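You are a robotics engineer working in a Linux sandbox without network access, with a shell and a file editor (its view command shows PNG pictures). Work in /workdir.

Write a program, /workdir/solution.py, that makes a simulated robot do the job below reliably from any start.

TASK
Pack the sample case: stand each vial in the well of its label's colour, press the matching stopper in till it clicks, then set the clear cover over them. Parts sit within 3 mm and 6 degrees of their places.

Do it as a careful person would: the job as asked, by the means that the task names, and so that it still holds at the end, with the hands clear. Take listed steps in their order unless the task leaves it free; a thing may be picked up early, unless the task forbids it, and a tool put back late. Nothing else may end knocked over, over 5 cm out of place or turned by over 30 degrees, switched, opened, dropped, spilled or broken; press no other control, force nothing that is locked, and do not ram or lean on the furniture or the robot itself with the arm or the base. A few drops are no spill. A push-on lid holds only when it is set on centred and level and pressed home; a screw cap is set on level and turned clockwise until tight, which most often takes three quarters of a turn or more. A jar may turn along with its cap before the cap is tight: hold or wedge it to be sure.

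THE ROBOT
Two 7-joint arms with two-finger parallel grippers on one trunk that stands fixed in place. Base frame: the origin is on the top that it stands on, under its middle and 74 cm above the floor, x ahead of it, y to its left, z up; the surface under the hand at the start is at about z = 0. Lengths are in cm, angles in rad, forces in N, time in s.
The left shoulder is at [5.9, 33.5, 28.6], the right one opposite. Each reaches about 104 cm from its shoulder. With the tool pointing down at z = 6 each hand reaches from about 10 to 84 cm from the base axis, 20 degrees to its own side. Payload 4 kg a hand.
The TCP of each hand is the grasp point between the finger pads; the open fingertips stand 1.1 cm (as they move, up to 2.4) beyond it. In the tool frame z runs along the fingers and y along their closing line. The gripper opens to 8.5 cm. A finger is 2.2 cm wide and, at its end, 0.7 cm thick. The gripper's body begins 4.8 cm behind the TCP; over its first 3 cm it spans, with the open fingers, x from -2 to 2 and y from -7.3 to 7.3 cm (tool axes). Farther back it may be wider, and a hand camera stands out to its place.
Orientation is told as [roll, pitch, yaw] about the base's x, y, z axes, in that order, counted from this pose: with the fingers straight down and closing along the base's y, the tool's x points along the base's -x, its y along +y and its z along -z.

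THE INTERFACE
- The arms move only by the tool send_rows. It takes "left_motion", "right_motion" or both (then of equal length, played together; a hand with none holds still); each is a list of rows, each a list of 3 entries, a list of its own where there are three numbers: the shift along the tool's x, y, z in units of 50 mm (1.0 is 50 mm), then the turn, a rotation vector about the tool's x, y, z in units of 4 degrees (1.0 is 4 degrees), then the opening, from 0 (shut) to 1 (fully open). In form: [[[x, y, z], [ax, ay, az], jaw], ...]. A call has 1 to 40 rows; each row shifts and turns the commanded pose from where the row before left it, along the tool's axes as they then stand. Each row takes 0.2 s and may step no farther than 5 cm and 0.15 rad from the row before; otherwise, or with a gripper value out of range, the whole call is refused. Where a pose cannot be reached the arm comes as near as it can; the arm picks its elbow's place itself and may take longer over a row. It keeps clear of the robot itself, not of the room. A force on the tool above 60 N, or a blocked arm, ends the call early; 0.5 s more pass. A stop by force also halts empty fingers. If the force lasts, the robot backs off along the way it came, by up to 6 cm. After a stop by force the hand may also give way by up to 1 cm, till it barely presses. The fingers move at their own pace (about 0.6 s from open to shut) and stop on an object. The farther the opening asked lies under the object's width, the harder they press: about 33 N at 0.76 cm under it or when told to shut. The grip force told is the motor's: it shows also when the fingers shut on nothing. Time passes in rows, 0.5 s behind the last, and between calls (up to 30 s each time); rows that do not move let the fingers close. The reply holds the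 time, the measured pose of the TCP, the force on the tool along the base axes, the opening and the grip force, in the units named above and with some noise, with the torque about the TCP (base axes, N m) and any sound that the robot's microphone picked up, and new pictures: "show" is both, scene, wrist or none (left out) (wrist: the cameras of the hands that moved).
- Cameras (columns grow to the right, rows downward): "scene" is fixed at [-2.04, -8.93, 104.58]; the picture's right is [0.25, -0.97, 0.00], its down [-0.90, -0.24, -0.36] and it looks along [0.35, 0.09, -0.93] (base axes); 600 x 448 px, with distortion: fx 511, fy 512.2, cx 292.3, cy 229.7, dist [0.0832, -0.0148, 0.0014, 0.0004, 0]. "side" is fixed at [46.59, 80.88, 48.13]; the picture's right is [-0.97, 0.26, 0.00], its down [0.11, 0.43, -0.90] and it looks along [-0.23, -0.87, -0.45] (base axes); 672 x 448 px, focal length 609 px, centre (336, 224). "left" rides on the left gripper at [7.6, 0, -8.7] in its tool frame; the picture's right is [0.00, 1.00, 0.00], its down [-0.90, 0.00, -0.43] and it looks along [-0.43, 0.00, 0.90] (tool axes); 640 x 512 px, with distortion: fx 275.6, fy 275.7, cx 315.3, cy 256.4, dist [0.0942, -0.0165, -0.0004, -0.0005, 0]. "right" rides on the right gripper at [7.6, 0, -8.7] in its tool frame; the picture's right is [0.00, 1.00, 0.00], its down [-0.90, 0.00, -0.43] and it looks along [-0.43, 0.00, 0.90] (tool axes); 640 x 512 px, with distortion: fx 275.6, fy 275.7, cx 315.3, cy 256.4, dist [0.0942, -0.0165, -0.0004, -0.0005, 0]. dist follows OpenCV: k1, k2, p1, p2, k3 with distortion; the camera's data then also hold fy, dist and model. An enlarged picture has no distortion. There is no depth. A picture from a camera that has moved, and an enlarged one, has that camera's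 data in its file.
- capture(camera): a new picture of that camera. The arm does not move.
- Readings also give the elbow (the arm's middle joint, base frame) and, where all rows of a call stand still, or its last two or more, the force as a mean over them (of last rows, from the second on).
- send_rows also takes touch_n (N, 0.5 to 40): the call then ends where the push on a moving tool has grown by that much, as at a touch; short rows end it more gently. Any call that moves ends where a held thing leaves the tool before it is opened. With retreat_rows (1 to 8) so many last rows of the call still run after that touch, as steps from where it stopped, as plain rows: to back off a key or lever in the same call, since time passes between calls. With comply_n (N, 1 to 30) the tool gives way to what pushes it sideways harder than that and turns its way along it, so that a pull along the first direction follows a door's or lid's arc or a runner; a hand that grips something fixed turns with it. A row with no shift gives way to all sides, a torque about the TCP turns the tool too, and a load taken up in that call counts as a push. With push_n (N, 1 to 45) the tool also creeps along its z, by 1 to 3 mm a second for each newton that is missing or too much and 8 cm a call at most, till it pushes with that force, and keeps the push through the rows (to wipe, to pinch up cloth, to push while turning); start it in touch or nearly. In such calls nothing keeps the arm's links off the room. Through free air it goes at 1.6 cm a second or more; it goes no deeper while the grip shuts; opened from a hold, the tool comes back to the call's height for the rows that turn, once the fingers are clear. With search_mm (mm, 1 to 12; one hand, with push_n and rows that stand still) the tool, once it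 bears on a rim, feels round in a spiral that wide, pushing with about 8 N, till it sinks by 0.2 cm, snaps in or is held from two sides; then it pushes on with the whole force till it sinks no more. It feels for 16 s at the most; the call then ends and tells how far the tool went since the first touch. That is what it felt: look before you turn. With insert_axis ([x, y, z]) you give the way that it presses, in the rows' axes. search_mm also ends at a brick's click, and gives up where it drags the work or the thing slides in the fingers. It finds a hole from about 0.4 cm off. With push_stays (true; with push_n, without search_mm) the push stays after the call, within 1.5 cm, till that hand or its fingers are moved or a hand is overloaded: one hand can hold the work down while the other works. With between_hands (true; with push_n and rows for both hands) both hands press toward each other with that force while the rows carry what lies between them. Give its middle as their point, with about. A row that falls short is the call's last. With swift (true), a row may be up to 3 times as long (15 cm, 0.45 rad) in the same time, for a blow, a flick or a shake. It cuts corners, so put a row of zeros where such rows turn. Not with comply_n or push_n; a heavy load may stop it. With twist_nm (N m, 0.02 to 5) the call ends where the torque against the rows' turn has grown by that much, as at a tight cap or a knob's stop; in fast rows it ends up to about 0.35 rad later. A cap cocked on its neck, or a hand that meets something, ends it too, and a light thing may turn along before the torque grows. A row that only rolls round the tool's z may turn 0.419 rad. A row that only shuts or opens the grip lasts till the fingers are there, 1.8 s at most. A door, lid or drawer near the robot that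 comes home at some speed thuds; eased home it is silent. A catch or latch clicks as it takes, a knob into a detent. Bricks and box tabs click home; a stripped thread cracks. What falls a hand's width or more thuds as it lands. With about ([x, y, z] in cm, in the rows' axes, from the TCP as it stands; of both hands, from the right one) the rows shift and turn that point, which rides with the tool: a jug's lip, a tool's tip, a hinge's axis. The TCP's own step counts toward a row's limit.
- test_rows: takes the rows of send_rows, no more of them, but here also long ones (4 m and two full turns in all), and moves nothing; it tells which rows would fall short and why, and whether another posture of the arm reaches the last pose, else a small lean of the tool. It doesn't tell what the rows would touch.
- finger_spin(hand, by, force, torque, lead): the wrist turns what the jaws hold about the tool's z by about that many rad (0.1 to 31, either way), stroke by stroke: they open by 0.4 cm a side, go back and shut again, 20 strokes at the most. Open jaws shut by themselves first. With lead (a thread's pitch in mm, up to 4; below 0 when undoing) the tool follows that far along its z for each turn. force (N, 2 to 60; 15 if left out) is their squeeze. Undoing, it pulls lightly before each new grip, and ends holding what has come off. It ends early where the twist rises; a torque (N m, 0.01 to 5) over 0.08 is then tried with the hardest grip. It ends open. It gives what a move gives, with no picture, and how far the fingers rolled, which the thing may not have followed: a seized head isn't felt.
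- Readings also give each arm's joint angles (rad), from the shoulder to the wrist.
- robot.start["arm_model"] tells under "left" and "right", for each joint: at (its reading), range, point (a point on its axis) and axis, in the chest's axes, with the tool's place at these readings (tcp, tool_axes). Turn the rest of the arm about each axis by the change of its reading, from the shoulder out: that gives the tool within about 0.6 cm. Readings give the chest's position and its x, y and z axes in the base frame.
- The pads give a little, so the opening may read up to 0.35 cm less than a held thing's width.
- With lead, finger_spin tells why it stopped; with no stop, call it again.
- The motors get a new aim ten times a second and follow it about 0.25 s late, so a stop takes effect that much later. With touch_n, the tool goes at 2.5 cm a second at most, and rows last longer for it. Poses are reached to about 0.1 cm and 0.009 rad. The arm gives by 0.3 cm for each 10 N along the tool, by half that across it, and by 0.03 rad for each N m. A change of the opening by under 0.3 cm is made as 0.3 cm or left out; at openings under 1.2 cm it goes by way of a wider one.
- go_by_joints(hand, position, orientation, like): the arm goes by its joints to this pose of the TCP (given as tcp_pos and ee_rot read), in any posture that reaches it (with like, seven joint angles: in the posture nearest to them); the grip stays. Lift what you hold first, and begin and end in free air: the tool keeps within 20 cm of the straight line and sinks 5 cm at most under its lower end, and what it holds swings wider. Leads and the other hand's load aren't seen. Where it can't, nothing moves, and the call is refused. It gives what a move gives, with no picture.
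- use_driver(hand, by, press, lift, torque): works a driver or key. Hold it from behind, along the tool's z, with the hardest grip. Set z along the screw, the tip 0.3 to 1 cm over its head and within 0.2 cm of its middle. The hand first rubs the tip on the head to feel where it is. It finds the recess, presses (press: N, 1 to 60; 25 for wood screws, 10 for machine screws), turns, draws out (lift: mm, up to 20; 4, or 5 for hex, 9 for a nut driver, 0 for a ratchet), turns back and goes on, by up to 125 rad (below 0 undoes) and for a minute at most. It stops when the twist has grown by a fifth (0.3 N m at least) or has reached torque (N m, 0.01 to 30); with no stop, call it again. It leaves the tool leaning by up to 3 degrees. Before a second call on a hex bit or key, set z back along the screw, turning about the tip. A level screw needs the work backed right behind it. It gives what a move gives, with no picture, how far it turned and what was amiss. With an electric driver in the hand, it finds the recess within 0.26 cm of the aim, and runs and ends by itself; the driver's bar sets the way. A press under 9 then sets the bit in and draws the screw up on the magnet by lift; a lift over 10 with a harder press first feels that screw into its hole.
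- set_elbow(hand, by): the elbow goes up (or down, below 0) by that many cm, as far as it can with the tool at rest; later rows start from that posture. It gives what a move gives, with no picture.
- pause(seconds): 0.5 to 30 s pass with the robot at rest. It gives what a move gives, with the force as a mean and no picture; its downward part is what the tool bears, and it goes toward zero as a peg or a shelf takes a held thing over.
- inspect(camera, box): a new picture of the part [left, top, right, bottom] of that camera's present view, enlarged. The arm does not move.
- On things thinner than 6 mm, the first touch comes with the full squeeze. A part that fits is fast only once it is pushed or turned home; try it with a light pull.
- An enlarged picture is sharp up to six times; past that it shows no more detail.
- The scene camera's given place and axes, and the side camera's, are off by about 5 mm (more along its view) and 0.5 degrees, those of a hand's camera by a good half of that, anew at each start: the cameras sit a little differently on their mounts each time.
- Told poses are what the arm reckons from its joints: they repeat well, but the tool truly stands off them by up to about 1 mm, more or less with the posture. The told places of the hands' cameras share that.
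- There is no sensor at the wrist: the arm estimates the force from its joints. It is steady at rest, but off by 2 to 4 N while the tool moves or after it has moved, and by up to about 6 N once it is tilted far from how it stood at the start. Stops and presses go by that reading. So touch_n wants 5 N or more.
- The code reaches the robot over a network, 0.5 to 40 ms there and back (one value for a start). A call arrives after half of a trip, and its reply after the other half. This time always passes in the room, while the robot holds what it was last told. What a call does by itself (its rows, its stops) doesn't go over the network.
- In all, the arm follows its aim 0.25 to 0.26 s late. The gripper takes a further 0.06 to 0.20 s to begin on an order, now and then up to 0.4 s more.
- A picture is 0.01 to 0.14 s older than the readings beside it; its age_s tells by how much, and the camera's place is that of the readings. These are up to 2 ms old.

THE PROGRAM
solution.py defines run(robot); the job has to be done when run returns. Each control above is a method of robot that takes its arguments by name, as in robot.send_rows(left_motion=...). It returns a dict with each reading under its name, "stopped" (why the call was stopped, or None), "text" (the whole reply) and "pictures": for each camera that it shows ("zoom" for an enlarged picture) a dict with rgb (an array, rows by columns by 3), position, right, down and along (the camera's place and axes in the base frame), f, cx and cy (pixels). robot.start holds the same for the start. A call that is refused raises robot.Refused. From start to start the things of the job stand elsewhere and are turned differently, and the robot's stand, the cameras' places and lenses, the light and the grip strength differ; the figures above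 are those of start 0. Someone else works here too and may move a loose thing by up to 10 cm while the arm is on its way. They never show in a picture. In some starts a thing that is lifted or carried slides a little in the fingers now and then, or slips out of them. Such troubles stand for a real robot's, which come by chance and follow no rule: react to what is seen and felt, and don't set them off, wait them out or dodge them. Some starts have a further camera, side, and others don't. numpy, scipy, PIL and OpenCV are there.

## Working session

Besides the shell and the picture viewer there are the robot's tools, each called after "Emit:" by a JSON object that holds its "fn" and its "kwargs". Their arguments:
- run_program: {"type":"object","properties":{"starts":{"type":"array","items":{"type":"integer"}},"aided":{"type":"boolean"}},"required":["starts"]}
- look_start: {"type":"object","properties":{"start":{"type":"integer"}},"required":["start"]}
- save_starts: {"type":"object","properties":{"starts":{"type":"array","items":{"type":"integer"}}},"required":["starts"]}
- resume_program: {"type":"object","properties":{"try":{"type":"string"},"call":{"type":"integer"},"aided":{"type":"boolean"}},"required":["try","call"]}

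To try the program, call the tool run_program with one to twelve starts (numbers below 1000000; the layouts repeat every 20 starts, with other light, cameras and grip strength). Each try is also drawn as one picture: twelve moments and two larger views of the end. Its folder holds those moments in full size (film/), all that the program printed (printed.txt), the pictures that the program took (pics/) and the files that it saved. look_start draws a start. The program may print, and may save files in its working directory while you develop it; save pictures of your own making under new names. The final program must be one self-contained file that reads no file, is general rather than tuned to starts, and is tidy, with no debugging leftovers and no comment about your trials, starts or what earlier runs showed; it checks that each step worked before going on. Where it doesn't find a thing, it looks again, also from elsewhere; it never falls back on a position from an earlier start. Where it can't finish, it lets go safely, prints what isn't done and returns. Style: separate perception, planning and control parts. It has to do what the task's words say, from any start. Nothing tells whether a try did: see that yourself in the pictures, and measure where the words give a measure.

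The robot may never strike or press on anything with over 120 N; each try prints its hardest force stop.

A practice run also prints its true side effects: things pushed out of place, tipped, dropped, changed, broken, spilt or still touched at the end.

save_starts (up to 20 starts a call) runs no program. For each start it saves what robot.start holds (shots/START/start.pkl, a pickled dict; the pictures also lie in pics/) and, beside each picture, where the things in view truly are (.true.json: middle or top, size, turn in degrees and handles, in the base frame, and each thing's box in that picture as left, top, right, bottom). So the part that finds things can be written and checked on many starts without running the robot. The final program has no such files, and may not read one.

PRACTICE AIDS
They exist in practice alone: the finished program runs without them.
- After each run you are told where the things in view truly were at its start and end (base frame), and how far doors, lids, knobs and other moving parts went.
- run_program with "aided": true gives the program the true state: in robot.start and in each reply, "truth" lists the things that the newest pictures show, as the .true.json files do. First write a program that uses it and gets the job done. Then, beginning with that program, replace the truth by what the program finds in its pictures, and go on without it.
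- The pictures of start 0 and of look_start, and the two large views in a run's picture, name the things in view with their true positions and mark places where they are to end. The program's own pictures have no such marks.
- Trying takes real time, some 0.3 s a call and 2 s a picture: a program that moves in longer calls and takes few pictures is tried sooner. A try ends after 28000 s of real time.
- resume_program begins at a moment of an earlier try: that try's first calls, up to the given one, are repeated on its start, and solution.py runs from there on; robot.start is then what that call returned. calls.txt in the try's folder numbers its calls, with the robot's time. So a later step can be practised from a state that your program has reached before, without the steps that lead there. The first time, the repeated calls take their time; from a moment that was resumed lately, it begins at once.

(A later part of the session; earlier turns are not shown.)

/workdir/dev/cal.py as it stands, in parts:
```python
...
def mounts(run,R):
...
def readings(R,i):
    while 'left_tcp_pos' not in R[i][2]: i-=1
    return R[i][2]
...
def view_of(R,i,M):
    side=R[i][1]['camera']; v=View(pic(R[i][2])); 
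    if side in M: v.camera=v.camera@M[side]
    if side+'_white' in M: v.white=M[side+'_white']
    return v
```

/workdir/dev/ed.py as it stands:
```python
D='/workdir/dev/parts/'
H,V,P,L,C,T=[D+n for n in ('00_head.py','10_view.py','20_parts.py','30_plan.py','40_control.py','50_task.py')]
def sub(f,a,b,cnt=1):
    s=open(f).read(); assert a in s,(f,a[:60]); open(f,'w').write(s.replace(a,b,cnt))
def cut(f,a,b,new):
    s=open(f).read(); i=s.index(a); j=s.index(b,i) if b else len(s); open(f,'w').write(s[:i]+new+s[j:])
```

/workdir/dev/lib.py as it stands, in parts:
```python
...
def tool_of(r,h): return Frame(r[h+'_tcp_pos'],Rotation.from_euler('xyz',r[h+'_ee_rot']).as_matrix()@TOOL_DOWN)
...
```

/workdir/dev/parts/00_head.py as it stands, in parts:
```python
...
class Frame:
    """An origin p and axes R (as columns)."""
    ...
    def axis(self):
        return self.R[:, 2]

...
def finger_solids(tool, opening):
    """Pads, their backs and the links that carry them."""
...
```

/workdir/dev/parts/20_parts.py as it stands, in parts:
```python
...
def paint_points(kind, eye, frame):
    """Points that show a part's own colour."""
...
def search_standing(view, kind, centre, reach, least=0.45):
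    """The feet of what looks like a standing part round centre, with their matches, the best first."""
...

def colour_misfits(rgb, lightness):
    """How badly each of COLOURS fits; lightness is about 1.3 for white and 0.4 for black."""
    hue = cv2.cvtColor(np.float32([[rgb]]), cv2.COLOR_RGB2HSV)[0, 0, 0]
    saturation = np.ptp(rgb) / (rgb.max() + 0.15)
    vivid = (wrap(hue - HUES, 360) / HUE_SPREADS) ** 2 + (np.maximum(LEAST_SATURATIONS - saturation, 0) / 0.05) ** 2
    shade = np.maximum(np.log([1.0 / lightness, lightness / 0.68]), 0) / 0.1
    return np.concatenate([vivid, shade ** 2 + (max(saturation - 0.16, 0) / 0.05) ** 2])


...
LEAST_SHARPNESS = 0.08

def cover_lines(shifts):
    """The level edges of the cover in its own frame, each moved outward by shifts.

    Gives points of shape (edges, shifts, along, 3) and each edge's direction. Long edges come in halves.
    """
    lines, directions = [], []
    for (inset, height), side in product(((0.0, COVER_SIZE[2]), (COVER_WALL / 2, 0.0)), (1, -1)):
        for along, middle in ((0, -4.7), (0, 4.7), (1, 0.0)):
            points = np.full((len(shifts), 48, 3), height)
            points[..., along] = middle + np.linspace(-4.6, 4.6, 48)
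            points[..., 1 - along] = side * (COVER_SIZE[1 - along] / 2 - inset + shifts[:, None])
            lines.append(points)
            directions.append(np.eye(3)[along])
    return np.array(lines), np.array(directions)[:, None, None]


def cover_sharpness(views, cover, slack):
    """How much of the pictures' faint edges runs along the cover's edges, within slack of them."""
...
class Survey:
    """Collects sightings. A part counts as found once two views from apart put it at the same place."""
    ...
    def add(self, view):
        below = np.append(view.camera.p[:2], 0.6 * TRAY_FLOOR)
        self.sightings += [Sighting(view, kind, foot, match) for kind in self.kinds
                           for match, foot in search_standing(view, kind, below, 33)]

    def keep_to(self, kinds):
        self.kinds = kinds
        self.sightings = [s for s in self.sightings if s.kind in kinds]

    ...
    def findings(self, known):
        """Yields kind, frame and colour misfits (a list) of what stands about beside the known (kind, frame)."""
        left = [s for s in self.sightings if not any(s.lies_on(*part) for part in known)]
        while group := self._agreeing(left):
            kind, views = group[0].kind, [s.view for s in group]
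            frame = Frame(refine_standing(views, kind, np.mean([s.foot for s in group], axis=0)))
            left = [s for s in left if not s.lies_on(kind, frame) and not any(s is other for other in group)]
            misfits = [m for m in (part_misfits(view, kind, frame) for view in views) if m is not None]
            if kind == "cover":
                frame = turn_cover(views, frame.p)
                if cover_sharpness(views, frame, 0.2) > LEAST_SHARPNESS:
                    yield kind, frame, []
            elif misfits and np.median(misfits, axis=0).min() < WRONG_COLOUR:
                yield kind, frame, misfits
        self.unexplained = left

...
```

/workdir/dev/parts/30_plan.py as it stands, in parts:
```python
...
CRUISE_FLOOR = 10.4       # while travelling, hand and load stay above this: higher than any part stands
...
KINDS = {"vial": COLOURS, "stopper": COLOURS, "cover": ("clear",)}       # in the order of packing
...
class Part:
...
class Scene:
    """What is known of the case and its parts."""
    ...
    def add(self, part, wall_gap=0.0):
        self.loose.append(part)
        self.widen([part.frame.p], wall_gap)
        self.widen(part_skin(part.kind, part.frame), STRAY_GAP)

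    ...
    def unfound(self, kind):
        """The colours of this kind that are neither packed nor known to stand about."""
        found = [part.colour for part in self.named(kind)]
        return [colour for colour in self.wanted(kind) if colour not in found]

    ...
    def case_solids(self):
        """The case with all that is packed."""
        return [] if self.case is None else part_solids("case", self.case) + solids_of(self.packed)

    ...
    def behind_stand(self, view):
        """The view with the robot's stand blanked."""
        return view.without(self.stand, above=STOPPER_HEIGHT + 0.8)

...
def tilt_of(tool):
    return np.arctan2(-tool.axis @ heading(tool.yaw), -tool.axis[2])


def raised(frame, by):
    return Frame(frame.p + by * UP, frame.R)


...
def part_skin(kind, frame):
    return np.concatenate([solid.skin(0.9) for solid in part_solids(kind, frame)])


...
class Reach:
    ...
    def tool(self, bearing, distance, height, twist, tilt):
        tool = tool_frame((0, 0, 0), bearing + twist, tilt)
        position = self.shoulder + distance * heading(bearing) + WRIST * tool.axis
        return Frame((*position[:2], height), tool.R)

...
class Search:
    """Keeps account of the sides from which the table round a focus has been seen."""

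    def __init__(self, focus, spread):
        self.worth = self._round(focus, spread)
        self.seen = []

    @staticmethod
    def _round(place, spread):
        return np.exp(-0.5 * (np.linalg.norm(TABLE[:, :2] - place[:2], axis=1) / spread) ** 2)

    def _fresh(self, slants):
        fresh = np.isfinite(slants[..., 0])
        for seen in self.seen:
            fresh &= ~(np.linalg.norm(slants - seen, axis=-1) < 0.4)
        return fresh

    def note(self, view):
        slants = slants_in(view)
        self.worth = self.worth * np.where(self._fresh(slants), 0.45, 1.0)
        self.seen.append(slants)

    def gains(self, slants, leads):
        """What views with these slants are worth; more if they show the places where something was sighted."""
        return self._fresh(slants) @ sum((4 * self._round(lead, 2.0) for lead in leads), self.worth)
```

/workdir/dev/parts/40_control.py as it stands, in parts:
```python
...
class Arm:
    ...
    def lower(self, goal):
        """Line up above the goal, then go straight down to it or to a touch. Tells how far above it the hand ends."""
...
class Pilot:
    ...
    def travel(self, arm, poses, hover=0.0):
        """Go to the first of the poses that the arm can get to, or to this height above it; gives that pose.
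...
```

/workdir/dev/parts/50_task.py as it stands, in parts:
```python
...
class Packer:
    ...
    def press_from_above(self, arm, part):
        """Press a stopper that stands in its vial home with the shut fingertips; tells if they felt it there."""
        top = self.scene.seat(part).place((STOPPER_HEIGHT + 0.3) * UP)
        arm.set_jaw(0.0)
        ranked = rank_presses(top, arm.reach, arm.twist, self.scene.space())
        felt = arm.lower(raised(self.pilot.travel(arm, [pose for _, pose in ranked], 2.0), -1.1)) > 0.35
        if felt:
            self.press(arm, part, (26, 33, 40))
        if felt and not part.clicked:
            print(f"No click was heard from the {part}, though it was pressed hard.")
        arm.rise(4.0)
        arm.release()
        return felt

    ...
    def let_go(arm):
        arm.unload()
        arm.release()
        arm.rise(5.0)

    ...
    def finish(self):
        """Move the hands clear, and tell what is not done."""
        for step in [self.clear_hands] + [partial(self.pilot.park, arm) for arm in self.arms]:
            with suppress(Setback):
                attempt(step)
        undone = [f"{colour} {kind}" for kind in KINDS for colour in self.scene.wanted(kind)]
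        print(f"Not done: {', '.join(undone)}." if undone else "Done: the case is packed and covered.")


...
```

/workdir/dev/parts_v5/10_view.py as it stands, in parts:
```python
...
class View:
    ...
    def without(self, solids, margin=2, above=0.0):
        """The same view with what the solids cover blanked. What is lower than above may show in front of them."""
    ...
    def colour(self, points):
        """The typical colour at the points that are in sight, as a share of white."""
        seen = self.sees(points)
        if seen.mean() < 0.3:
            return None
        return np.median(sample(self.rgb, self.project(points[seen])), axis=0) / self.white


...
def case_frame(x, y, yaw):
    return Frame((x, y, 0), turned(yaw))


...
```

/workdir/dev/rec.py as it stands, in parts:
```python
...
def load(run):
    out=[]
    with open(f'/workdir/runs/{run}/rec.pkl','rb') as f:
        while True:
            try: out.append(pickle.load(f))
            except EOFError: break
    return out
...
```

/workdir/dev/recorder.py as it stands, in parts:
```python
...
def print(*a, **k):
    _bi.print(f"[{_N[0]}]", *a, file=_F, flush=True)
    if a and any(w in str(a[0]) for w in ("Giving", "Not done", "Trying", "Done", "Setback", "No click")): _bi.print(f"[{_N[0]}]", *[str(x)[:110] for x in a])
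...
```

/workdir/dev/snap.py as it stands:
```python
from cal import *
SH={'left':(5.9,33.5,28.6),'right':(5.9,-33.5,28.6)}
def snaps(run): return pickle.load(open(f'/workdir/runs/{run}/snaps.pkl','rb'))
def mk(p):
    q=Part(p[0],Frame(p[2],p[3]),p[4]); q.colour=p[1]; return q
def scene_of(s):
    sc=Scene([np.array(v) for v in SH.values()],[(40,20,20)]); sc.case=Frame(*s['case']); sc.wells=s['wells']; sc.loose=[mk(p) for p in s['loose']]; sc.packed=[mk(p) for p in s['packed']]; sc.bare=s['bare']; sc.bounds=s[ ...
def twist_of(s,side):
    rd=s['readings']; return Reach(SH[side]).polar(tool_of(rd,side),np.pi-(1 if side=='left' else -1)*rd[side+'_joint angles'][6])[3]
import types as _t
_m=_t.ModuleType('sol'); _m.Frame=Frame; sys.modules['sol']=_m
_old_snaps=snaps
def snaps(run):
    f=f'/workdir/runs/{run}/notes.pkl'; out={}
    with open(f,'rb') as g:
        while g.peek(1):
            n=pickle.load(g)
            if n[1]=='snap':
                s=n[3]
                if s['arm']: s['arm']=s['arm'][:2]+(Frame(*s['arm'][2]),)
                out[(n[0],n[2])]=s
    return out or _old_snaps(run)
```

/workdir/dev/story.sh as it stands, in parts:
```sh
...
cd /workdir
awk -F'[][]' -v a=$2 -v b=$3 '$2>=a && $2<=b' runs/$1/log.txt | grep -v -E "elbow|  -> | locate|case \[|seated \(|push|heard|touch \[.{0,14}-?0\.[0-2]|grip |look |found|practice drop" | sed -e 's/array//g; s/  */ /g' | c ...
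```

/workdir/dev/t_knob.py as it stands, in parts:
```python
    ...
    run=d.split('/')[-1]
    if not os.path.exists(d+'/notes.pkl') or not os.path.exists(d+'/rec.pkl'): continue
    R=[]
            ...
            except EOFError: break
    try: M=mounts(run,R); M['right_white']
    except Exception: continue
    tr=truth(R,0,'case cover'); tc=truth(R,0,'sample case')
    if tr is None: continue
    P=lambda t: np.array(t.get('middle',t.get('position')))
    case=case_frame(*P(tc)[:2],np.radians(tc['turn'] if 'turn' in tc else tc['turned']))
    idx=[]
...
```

```bash
cd /workdir/dev && sed -i "s/t.get('middle',t.get('position'))/t['centre']/; s/tc\['turn'\] if 'turn' in tc else tc\['turned'\]/tc['yaw']/" t_knob.py && (timeout 570 python3 t_knob.py 0 > /tmp/k0.txt 2>&1 & timeout 570 python3 t_knob.py 1 > /tmp/k1.txt 2>&1; wait); cat /tmp/k0.txt /tmp/k1.txt | tr -d "'" | awk '/^0/{printf "\n%s", $0; next}{gsub(/  +/," "); printf " ;%s", $0}' | sed 's/_start//; s/true  *\[[^]]*\]/T/' | cut -c1-260
```

```text
01110 7 T [0.95 0.20/0.08, 0.96 0.14/0.11, 0.98 0.14/0.10] | F 46 dark: [0.77 0.27/0.00, 0.69 0.25/0.03, 0.67 0.42/0.02, 0.66 0.12/0.03, 0.65 0.13/0.04] ; T sharp 0.19 
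0112 6 T [0.98 0.15/0.11, 0.96 0.23/0.07] | F 35 dark: [0.68 0.28/0.07, 0.66 0.40/0.11, 0.60 0.21/0.03, 0.76 0.33/0.03, 0.77 0.26/0.01, 0.95 0.42/0.04, 0.72 0.15/0.06] ; T sharp 0.241 
0117 7 T [0.68 0.32/0.01, 0.96 0.24/0.07, 0.97 0.21/0.09, 0.95 0.21/0.09] | F 39 dark: [0.65 0.14/0.06, 0.66 0.45/0.04, 0.69 0.34/0.03, 0.69 0.45/0.05, 0.60 0.33/0.05] ; T sharp 0.207  ; FALSE [ 33.1 -26.8 0.1] sharp 0.098 [0.66 0.51/0.72, 0.79 0.47/0.46]
0120 5 T [0.95 0.26/0.08, 0.96 0.14/0.12] | F 24 dark: [0.60 0.22/0.05, 0.70 0.40/0.07, 0.69 0.38/0.04, 0.63 0.28/0.03] ; T sharp 0.18 
01212 7 T [0.76 0.32/0.02, 0.97 0.16/0.10] | F 36 dark: [0.58 0.21/0.01, 0.57 0.40/0.08, 0.67 0.40/0.08] ; T sharp 0.135  ; FALSE [ 21.5 -36.7 0.4] sharp 0.08 [0.79 1.49/0.06, 0.57 0.40/0.08]
0123 6 T [0.95 0.30/0.06, 0.96 0.25/0.08] | F 38 dark: [0.83 0.41/0.06, 0.67 0.40/0.04, 0.56 0.37/0.03, 0.77 0.44/0.06, 0.58 0.27/0.01, 0.77 0.30/0.04] ; T sharp 0.242 
0141 6 T [0.98 0.28/0.02, 0.95 0.33/0.02] | F 39 dark: [0.86 0.41/0.03, 0.80 0.47/0.10, 0.79 0.20/0.05, 0.80 0.19/0.04, 0.74 0.18/0.03] ; T sharp 0.324 
01418 6 T [0.97 0.21/0.09, 0.96 0.26/0.06, 0.96 0.19/0.10] | F 34 dark: [0.67 0.28/0.07, 0.82 0.27/0.07, 0.66 0.22/0.02, 0.68 0.27/0.00, 0.63 0.21/0.04] ; T sharp 0.209  ; FALSE [ 28.9 -33.8 0.2] sharp 0.131 [0.70 0.34/0.59, 0.81 0.45/0.42] ; FALSE [ 28.2 -42.
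0144 9 T [0.96 0.22/0.10, 0.95 0.24/0.10, 0.93 0.42/0.02, 0.96 0.21/0.12] | F 47 dark: [0.67 0.42/0.08, 0.70 0.38/0.03, 0.75 0.37/0.01, 0.60 0.24/0.01, 0.77 0.32/0.04] ; T sharp 0.198  ; FALSE [34.8 20.9 0.3] sharp 0.031 [0.77 0.32/0.04, 0.67 0.42/0.08] ; FALS
01542 6 T [0.94 0.34/0.04, 0.94 0.22/0.09] | F 30 dark: [0.65 0.35/0.10, 0.63 0.23/0.02, 0.83 0.49/0.07] ; T sharp 0.16 
01555 7 T [0.97 0.27/0.04, 0.95 0.35/0.01, 0.73 0.20/0.11] | F 37 dark: [0.82 0.37/0.04, 0.56 0.22/0.00, 0.65 0.31/0.02, 0.61 0.28/0.01] ; T sharp 0.19  ; FALSE [ 9.1 -18.7 0. ] sharp 0.061 [0.56 0.59/0.71, 0.60 1.14/0.01]
01558 9 T [0.95 0.30/0.01, 0.97 0.21/0.07, 0.94 0.27/0.06, 0.91 0.51/0.04] | F 45 dark: [0.68 0.26/0.04, 0.83 0.25/0.11, 0.74 0.33/0.04, 0.55 0.25/0.01, 0.59 0.23/0.02, 0.64 0.29/0.01, 0.76 0.37/0.05, 0.85 0.32/0.08] ; T sharp 0.216 
01669 6 T [0.96 0.19/0.09, 0.98 0.20/0.04, 0.95 0.20/0.08] | F 32 dark: [0.92 0.26/0.08, 0.56 0.20/0.01, 0.81 0.33/0.02] ; T sharp 0.21 
01675 6 T [0.97 0.12/0.14, 0.98 0.13/0.14] | F 40 dark: [0.66 0.40/0.07, 0.65 0.22/0.02, 0.69 0.25/0.02, 0.70 0.35/0.02] ; T sharp 0.208  ; FALSE [ 24.4 -11.7 0.2] sharp 0.041 [0.82 0.59/0.44, 0.54 0.31/0.39]
01678 8 T [0.96 0.18/0.10, 0.95 0.29/0.05, 0.94 0.24/0.08, 0.97 0.14/0.13] | F 45 dark: [0.70 0.23/0.08, 0.80 0.26/0.09, 0.55 0.16/0.06, 0.60 0.20/0.04, 0.57 0.17/0.06, 0.87 0.27/0.07] ; T sharp 0.215 
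01763 6 T [0.95 0.28/0.01, 0.96 0.27/0.05] | F 35 dark: [0.74 0.37/0.09, 0.63 0.24/0.01, 0.63 0.37/0.09, 0.58 0.29/0.04, 0.74 0.35/0.08] ; T sharp 0.158  ; FALSE [ 33.6 -28.4 0.1] sharp 0.103 [0.75 0.63/0.55, 0.66 0.75/0.72]
01789 5 T [0.96 0.20/0.11, 0.96 0.20/0.11] | F 30 dark: [0.81 0.31/0.08, 0.81 0.34/0.15, 0.92 0.23/0.10, 0.64 0.23/0.03, 0.68 0.25/0.02] ; T sharp 0.202  ; FALSE [ 30.9 -52.6 0.5] sharp 0.166 [0.91 0.28/0.45, 0.76 0.42/0.67]
01798 9 T [0.96 0.17/0.09, 0.95 0.29/0.02, 0.94 0.23/0.06, 0.94 0.26/0.05, 0.96 0.15/0.10] | F 48 dark: [0.69 0.28/0.06, 0.76 0.29/0.07, 0.56 0.21/0.02, 0.61 0.16/0.04, 0.77 0.29/0.06] ; T sharp 0.193 
01864 6 T [0.96 0.21/0.09, 0.95 0.23/0.11] | F 29 dark: [0.67 0.48/0.03, 0.60 0.22/0.03, 0.70 0.38/0.07] ; T sharp 0.226  ; FALSE [ 18.4 -20.3 0.1] sharp 0.143 [0.59 0.65/0.37, 0.70 0.95/0.03]
01889 5 T [0.96 0.20/0.12, 0.96 0.20/0.11] | F 30 dark: [0.82 0.31/0.08, 0.77 0.35/0.16, 0.92 0.23/0.12, 0.67 0.23/0.03, 0.66 0.25/0.02] ; T sharp 0.202 
01896 5 T [0.98 0.17/0.12, 0.97 0.19/0.11] | F 25 dark: [0.74 0.23/0.02, 0.80 0.29/0.02] ; T sharp 0.283 
01117 6 T [0.97 0.13/0.09, 0.95 0.20/0.07] | F 32 dark: [0.74 0.30/0.07, 0.56 0.14/0.05, 0.63 0.15/0.02] ; T sharp 0.241  ; FALSE [ 36.9 -36.9 0.2] sharp 0.063 [0.88 0.53/0.45, 0.75 0.30/0.53] ; FALSE [ 36.6 -41.2 0. ] sharp 0.083 [0.81 0.32/0.53, 0.67 0.39/0.
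0115 5 T [0.97 0.21/0.10, 0.97 0.18/0.09] | F 25 dark: [0.57 0.48/0.03, 0.68 0.28/0.04, 0.72 0.26/0.02, 0.78 0.30/0.03] ; T sharp 0.252 
0118 5 T [0.95 0.21/0.06, 0.95 0.16/0.10] | F 22 dark: [0.62 0.30/0.07, 0.75 0.27/0.08] ; T sharp 0.165  ; FALSE [ 32.9 -28.3 0.2] sharp 0.098 [0.72 0.50/0.51, 0.74 0.44/0.40] ; FALSE [ 32.9 -32.5 0.2] sharp 0.099 [0.57 0.34/0.50, 0.81 0.54/0.46]
0121 6 T [0.93 0.25/0.02, 0.95 0.33/0.02] | F 38 dark: [0.81 0.42/0.11, 0.80 0.36/0.04, 0.82 0.17/0.05, 0.80 0.17/0.05, 0.77 0.18/0.03] ; T sharp 0.321 
01215 8 T [0.95 0.40/0.02, 0.95 0.57/0.02, 0.61 0.16/0.15, 0.76 0.32/0.05] | F 53 dark: [0.84 0.41/0.06, 0.62 0.28/0.02, 0.67 0.36/0.04, 0.72 0.38/0.03] ; T sharp 0.205  ; FALSE [ 25.9 -27.2 0.5] sharp 0.072 [0.84 0.63/0.53, 0.66 0.82/0.71] ; FALSE [ 9. -18.8 
0124 10 T [0.97 0.20/0.10, 0.95 0.21/0.10, 0.96 0.31/0.04, 0.96 0.21/0.09] | F 46 dark: [0.70 0.34/0.03, 0.68 0.24/0.01, 0.69 0.24/0.02] ; T sharp 0.21 
0140 5 T [0.93 0.24/0.07, 0.95 0.25/0.09] | F 23 dark: [0.60 0.22/0.04, 0.73 0.39/0.02, 0.62 0.34/0.04] ; T sharp 0.151  ; FALSE [ 30.6 -23.7 0.3] sharp 0.053 [0.84 1.25/0.02, 0.56 0.50/0.70]
01412 6 T [0.81 0.28/0.01, 0.82 0.24/0.06, 0.95 0.29/0.06] | F 33 dark: [0.67 0.36/0.07, 0.57 0.37/0.09] ; T sharp 0.236 
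01419 5 T [0.98 0.19/0.10, 0.96 0.28/0.05] | F 31 dark: [0.79 0.37/0.16, 0.70 0.31/0.04, 0.70 0.41/0.07] ; T sharp 0.284 
01541 6 T [0.85 0.25/0.03, 0.95 0.28/0.03] | F 35 dark: [0.75 0.44/0.09, 0.64 0.22/0.06, 0.77 0.15/0.07, 0.69 0.16/0.06, 0.72 0.16/0.04] ; T sharp 0.318 
01549 5 T [0.96 0.20/0.12, 0.96 0.19/0.10] | F 28 dark: [0.66 0.35/0.17, 0.92 0.21/0.12, 0.69 0.23/0.02, 0.65 0.24/0.01] ; T sharp 0.178  ; FALSE [ 30.3 -48.3 0.2] sharp 0.087 [0.86 0.43/0.53, 0.85 0.31/0.46] ; FALSE [ 30.9 -52.5 0.6] sharp 0.135 [0.89 0.29/0.
01556 6 T [0.97 0.26/0.02, 0.96 0.19/0.10] | F 35 dark: [0.68 0.21/0.02, 0.69 0.19/0.04, 0.64 0.46/0.19, 0.86 0.34/0.07] ; T sharp 0.216 
01662 6 T [0.98 0.19/0.13, 0.96 0.29/0.07, 0.90 0.20/0.13] | F 40 dark: [0.76 0.36/0.08, 0.73 0.39/0.03, 0.82 0.30/0.02, 0.76 0.19/0.09] ; T sharp 0.271 
01672 5 T [0.78 0.21/0.06, 0.94 0.27/0.07] | F 18 dark: [] ; T sharp 0.148 
01676 5 T [0.97 0.20/0.12, 0.97 0.21/0.10] | F 20 dark: [0.66 0.25/0.01, 0.72 0.31/0.04] ; T sharp 0.252 
01761 5 T [0.68 0.23/0.10, 0.96 0.24/0.05] | F 23 dark: [0.74 0.37/0.02, 0.72 0.44/0.10, 0.60 0.15/0.08, 0.60 0.19/0.08] ; T sharp 0.157 
01782 6 T [0.96 0.21/0.08, 0.97 0.18/0.11, 0.81 0.19/0.11] | F 35 dark: [0.73 0.33/0.06, 0.79 0.31/0.04, 0.69 0.25/0.07, 0.93 0.34/0.04, 0.76 0.17/0.04, 0.56 0.16/0.06] ; T sharp 0.202 
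01792 7 T [0.89 0.33/0.01, 0.96 0.18/0.08, 0.96 0.30/0.04] | F 35 dark: [0.64 0.24/0.01, 0.57 0.41/0.09, 0.58 0.43/0.10] ; T sharp 0.183 
01861 6 T [0.91 0.23/0.06, 0.95 0.24/0.08] | F 29 dark: [0.75 0.42/0.09, 0.72 0.37/0.01, 0.59 0.14/0.09, 0.58 0.19/0.08] ; T sharp 0.13 
01870 8 T [0.94 0.22/0.16, 0.97 0.16/0.18, 0.97 0.13/0.17] | F 43 dark: [0.67 0.26/0.09, 0.69 0.25/0.09, 0.64 0.14/0.15, 0.67 0.18/0.07] ; T sharp 0.17 
01895 8 T [0.98 0.28/0.05, 0.95 0.42/0.02, 0.75 0.31/0.06, 0.71 0.19/0.13] | F 51 dark: [0.72 0.45/0.10, 0.65 0.26/0.02, 0.75 0.32/0.02, 0.60 0.36/0.07, 0.69 0.31/0.01] ; T sharp 0.216  ; FALSE [ 25.9 -27.2 0.4] sharp 0.101 [0.87 0.49/0.49, 0.74 0.62/0.70] ; F
```

```bash
cd /workdir/dev && python3 - <<'EOF'
from ed import *
sub(P,'''def cover_lines(shifts):''','''def is_knob_coloured(view, foot):
    """Whether the cover with its middle at foot would have a dark, colourless knob."""
    rgb = view.colour(paint_points("cover", view.camera.p, Frame(foot)))
    return rgb is not None and rgb.mean() < 0.75 and saturation_of(rgb) < 0.28


def cover_lines(shifts):''')
sub(P,'''def colour_misfits(rgb, lightness):''','''def saturation_of(rgb):
    return np.ptp(rgb) / (rgb.max() + 0.15)


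def colour_misfits(rgb, lightness):''')
sub(P,"    saturation = np.ptp(rgb) / (rgb.max() + 0.15)\n","    saturation = saturation_of(rgb)\n")
sub(P,'''                           for match, foot in search_standing(view, kind, below, 33)]''','''                           for match, foot in search_standing(view, kind, below, 33)
                           if kind != "cover" or is_knob_coloured(view, foot)]''')
sub(P,'''                if cover_sharpness(views, frame, 0.2) > LEAST_SHARPNESS:
''','''                if max(s.match for s in group) > 0.85 and cover_sharpness(views, frame, 0.2) > LEAST_SHARPNESS:
''')
cut(T,"            self.pilot.travel(arm, [pose for _, pose in ranked], 2.0)\n        underside","    @staticmethod\n    def let_go",'''            self.pilot.travel(arm, [pose for _, pose in ranked], CRUISE_FLOOR - 1.0)
        print("  rest", len(ranked))  # dev
        self.put_down(arm)

    def put_down(self, arm):
        """Lower the held part, if there is one, till it rests on something, and let go."""
        if arm.load is not None:
            underside = part_skin(arm.load.kind, arm.tool @ arm.grip)[:, 2].min()
            arm.lower(raised(arm.tool, -underside - 0.8))
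            print("  set down", arm.tool.p.round(1), round(arm.tool.yaw, 2), round(tilt_of(arm.tool), 2), round(part_skin(arm.load.kind, arm.tool @ arm.grip)[:, 2].min(), 2), (arm.tool @ arm.grip).axis.round(2))  # dev
            self.let_go(arm)

''')
sub(T,"        for step in [self.clear_hands] + [partial(self.pilot.park, arm) for arm in self.arms]:\n","        last_steps = [partial(step, arm) for step in (self.put_down, self.pilot.park) for arm in self.arms]\n        for step in [self.clear_hands] + last_steps:\n")
EOF
cat > t_survey.py <<'EOF'
"""re-run the first surveys offline on the recorded views"""
from snap import *
import glob
for d in sorted(glob.glob('/workdir/runs/'+sys.argv[1]+'*'))[int(sys.argv[2])::2]:
    run=d.split('/')[-1]
    if not os.path.exists(d+'/notes.pkl') or not os.path.exists(d+'/rec.pkl'): continue
    first=min(int(l[1:l.index(']')]) for l in open(d+'/log.txt') if '] ' in l and l.split()[2:3]==['vial'] and l.split()[1]!='found')
    R=[]
    with open(d+'/rec.pkl','rb') as f:
        for _ in range(first+1): R.append(pickle.load(f))
    try: M=mounts(run,R); M['right_white']
    except Exception: continue
    TT={}
    for r in R:
        if isinstance(r[2],dict):
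            for t in r[2].get('truth',[]): TT.setdefault(t['name'],t)
    tc=TT['sample case']; sc=Scene([np.array(v) for v in SH.values()],[(40,20,20)]); sc.case=case_frame(*tc['centre'][:2],np.radians(tc['yaw']))
    for side in ('right','left'):
        sv=Survey([k for k in KINDS if sc.unfound(k)])
        for i,(n,k,r) in enumerate(R):
            if n=='capture' and k['camera']==side:
                rd=readings(R,i); v=sc.behind_stand(view_of(R,i,M).without(finger_solids(tool_of(rd,side),8.5)))
                sv.add(v.without(sc.case_solids()))
                for f in sv.findings([(p.kind,p.frame) for p in sc.loose]): sc.add(Part(*f))
                sv.keep_to([k for k in sv.kinds if sc.unfound(k)])
    out=[]
    for k in KINDS:
        named=sc.named(k); out+=[f'no {c} {k}' for c in sc.unfound(k)]+[f'extra {k} {p.frame.p.round()}' for p in sc.loose if p.kind==k and p not in named]
        for p in named:
            t=TT.get('case cover' if k=='cover' else str(p))
            if t and np.linalg.norm(p.frame.p[:2]-t['centre'][:2])>.6: out.append(f'WRONG {p} {p.frame.p.round(1)}')
    print(run,len(TT),out,flush=True)
EOF
(timeout 575 python3 t_survey.py '01[5-8]' 0 > /tmp/k0.txt 2>&1 & timeout 575 python3 t_survey.py '01[5-8]' 1 > /tmp/k1.txt 2>&1; wait); cat /tmp/k0.txt /tmp/k1.txt | tr '\n' ';'
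```

```text
015_start41 16 [];015_start49 17 [];015_start56 16 [];016_start62 16 [];016_start72 16 [];016_start76 16 ['no orange stopper'];017_start61 16 [];017_start82 16 [];017_start92 16 [];018_start61 16 [];018_start70 16 [];018_start95 16 [];015_start42 16 [];015_start55 16 [];015_start58 17 ['extra stopper [ 10. -26.   0.]'];016_start69 16 [];016_start75 16 [];016_start78 17 [];017_start63 16 [];017_start89 16 [];017_start98 17 [];018_start64 16 [];018_start89 16 [];018_start96 16 ['no orange stopper'];
```

```bash
cd /workdir; ls; ls dev dev/parts; wc -l dev/parts/*; cat dev/build.py
```

```text
dev
pics
runs
shots
solution.py
start0
view
dev:
base.py
build.py
cal.py
cam.py
data.py
det.pkl
ed.py
fallen.py
kin.py
lib.py
m1.py
m2.py
m3.py
mont.py
mot.py
mounts.pkl
moves.py
parts
parts_v1
parts_v2
parts_v3
parts_v4
parts_v5
prep.py
rec.py
recorder.py
replay.py
snap.py
stats.py
story.sh
t_bare.py
t_case.py
t_col.py
t_cost.py
t_cov.py
t_cov2.py
t_cov3.py
t_cover_spots.py
t_det.py
t_det2.py
t_elbow.py
t_flip.py
t_geo.py
t_geo2.py
t_geo3.py
t_ghost.py
t_grip.py
t_grip2.py
t_ik.py
t_knob.py
t_lay.py
t_mc.py
t_mc2.py
t_pole.py
t_pose.py
t_pose2.py
t_route.py
t_search.py
t_slip.py
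t_spots.py
t_sur.py
t_survey.py
t_touch.py
t_trace.py
t_wall.py
t_way.py
t_way2.py
t_way3.py
x_drop.py
x_slip.py
zooms.pkl

dev/parts:
00_head.py
10_view.py
20_parts.py
30_plan.py
40_control.py
50_task.py
   174 dev/parts/00_head.py
   265 dev/parts/10_view.py
   403 dev/parts/20_parts.py
   504 dev/parts/30_plan.py
   268 dev/parts/40_control.py
   500 dev/parts/50_task.py
  2114 total
import glob,sys,os
d=os.path.dirname(os.path.abspath(__file__))
s=''.join(open(f).read() for f in sorted(glob.glob(d+'/parts/*.py')))
if sys.argv[1:]==['final']: s=''.join(l for l in s.splitlines(True) if not l.rstrip().endswith('# dev'))
else: s+=open(d+'/recorder.py').read()
if sys.argv[1:2]==['slip']: s+=open(d+'/x_slip.py').read()+f'SEED = {sys.argv[2]}\n'+''.join(a+'\n' for a in sys.argv[3:])
open(d+'/../solution.py','w').write(s); print(len(s.splitlines()),'lines')
```

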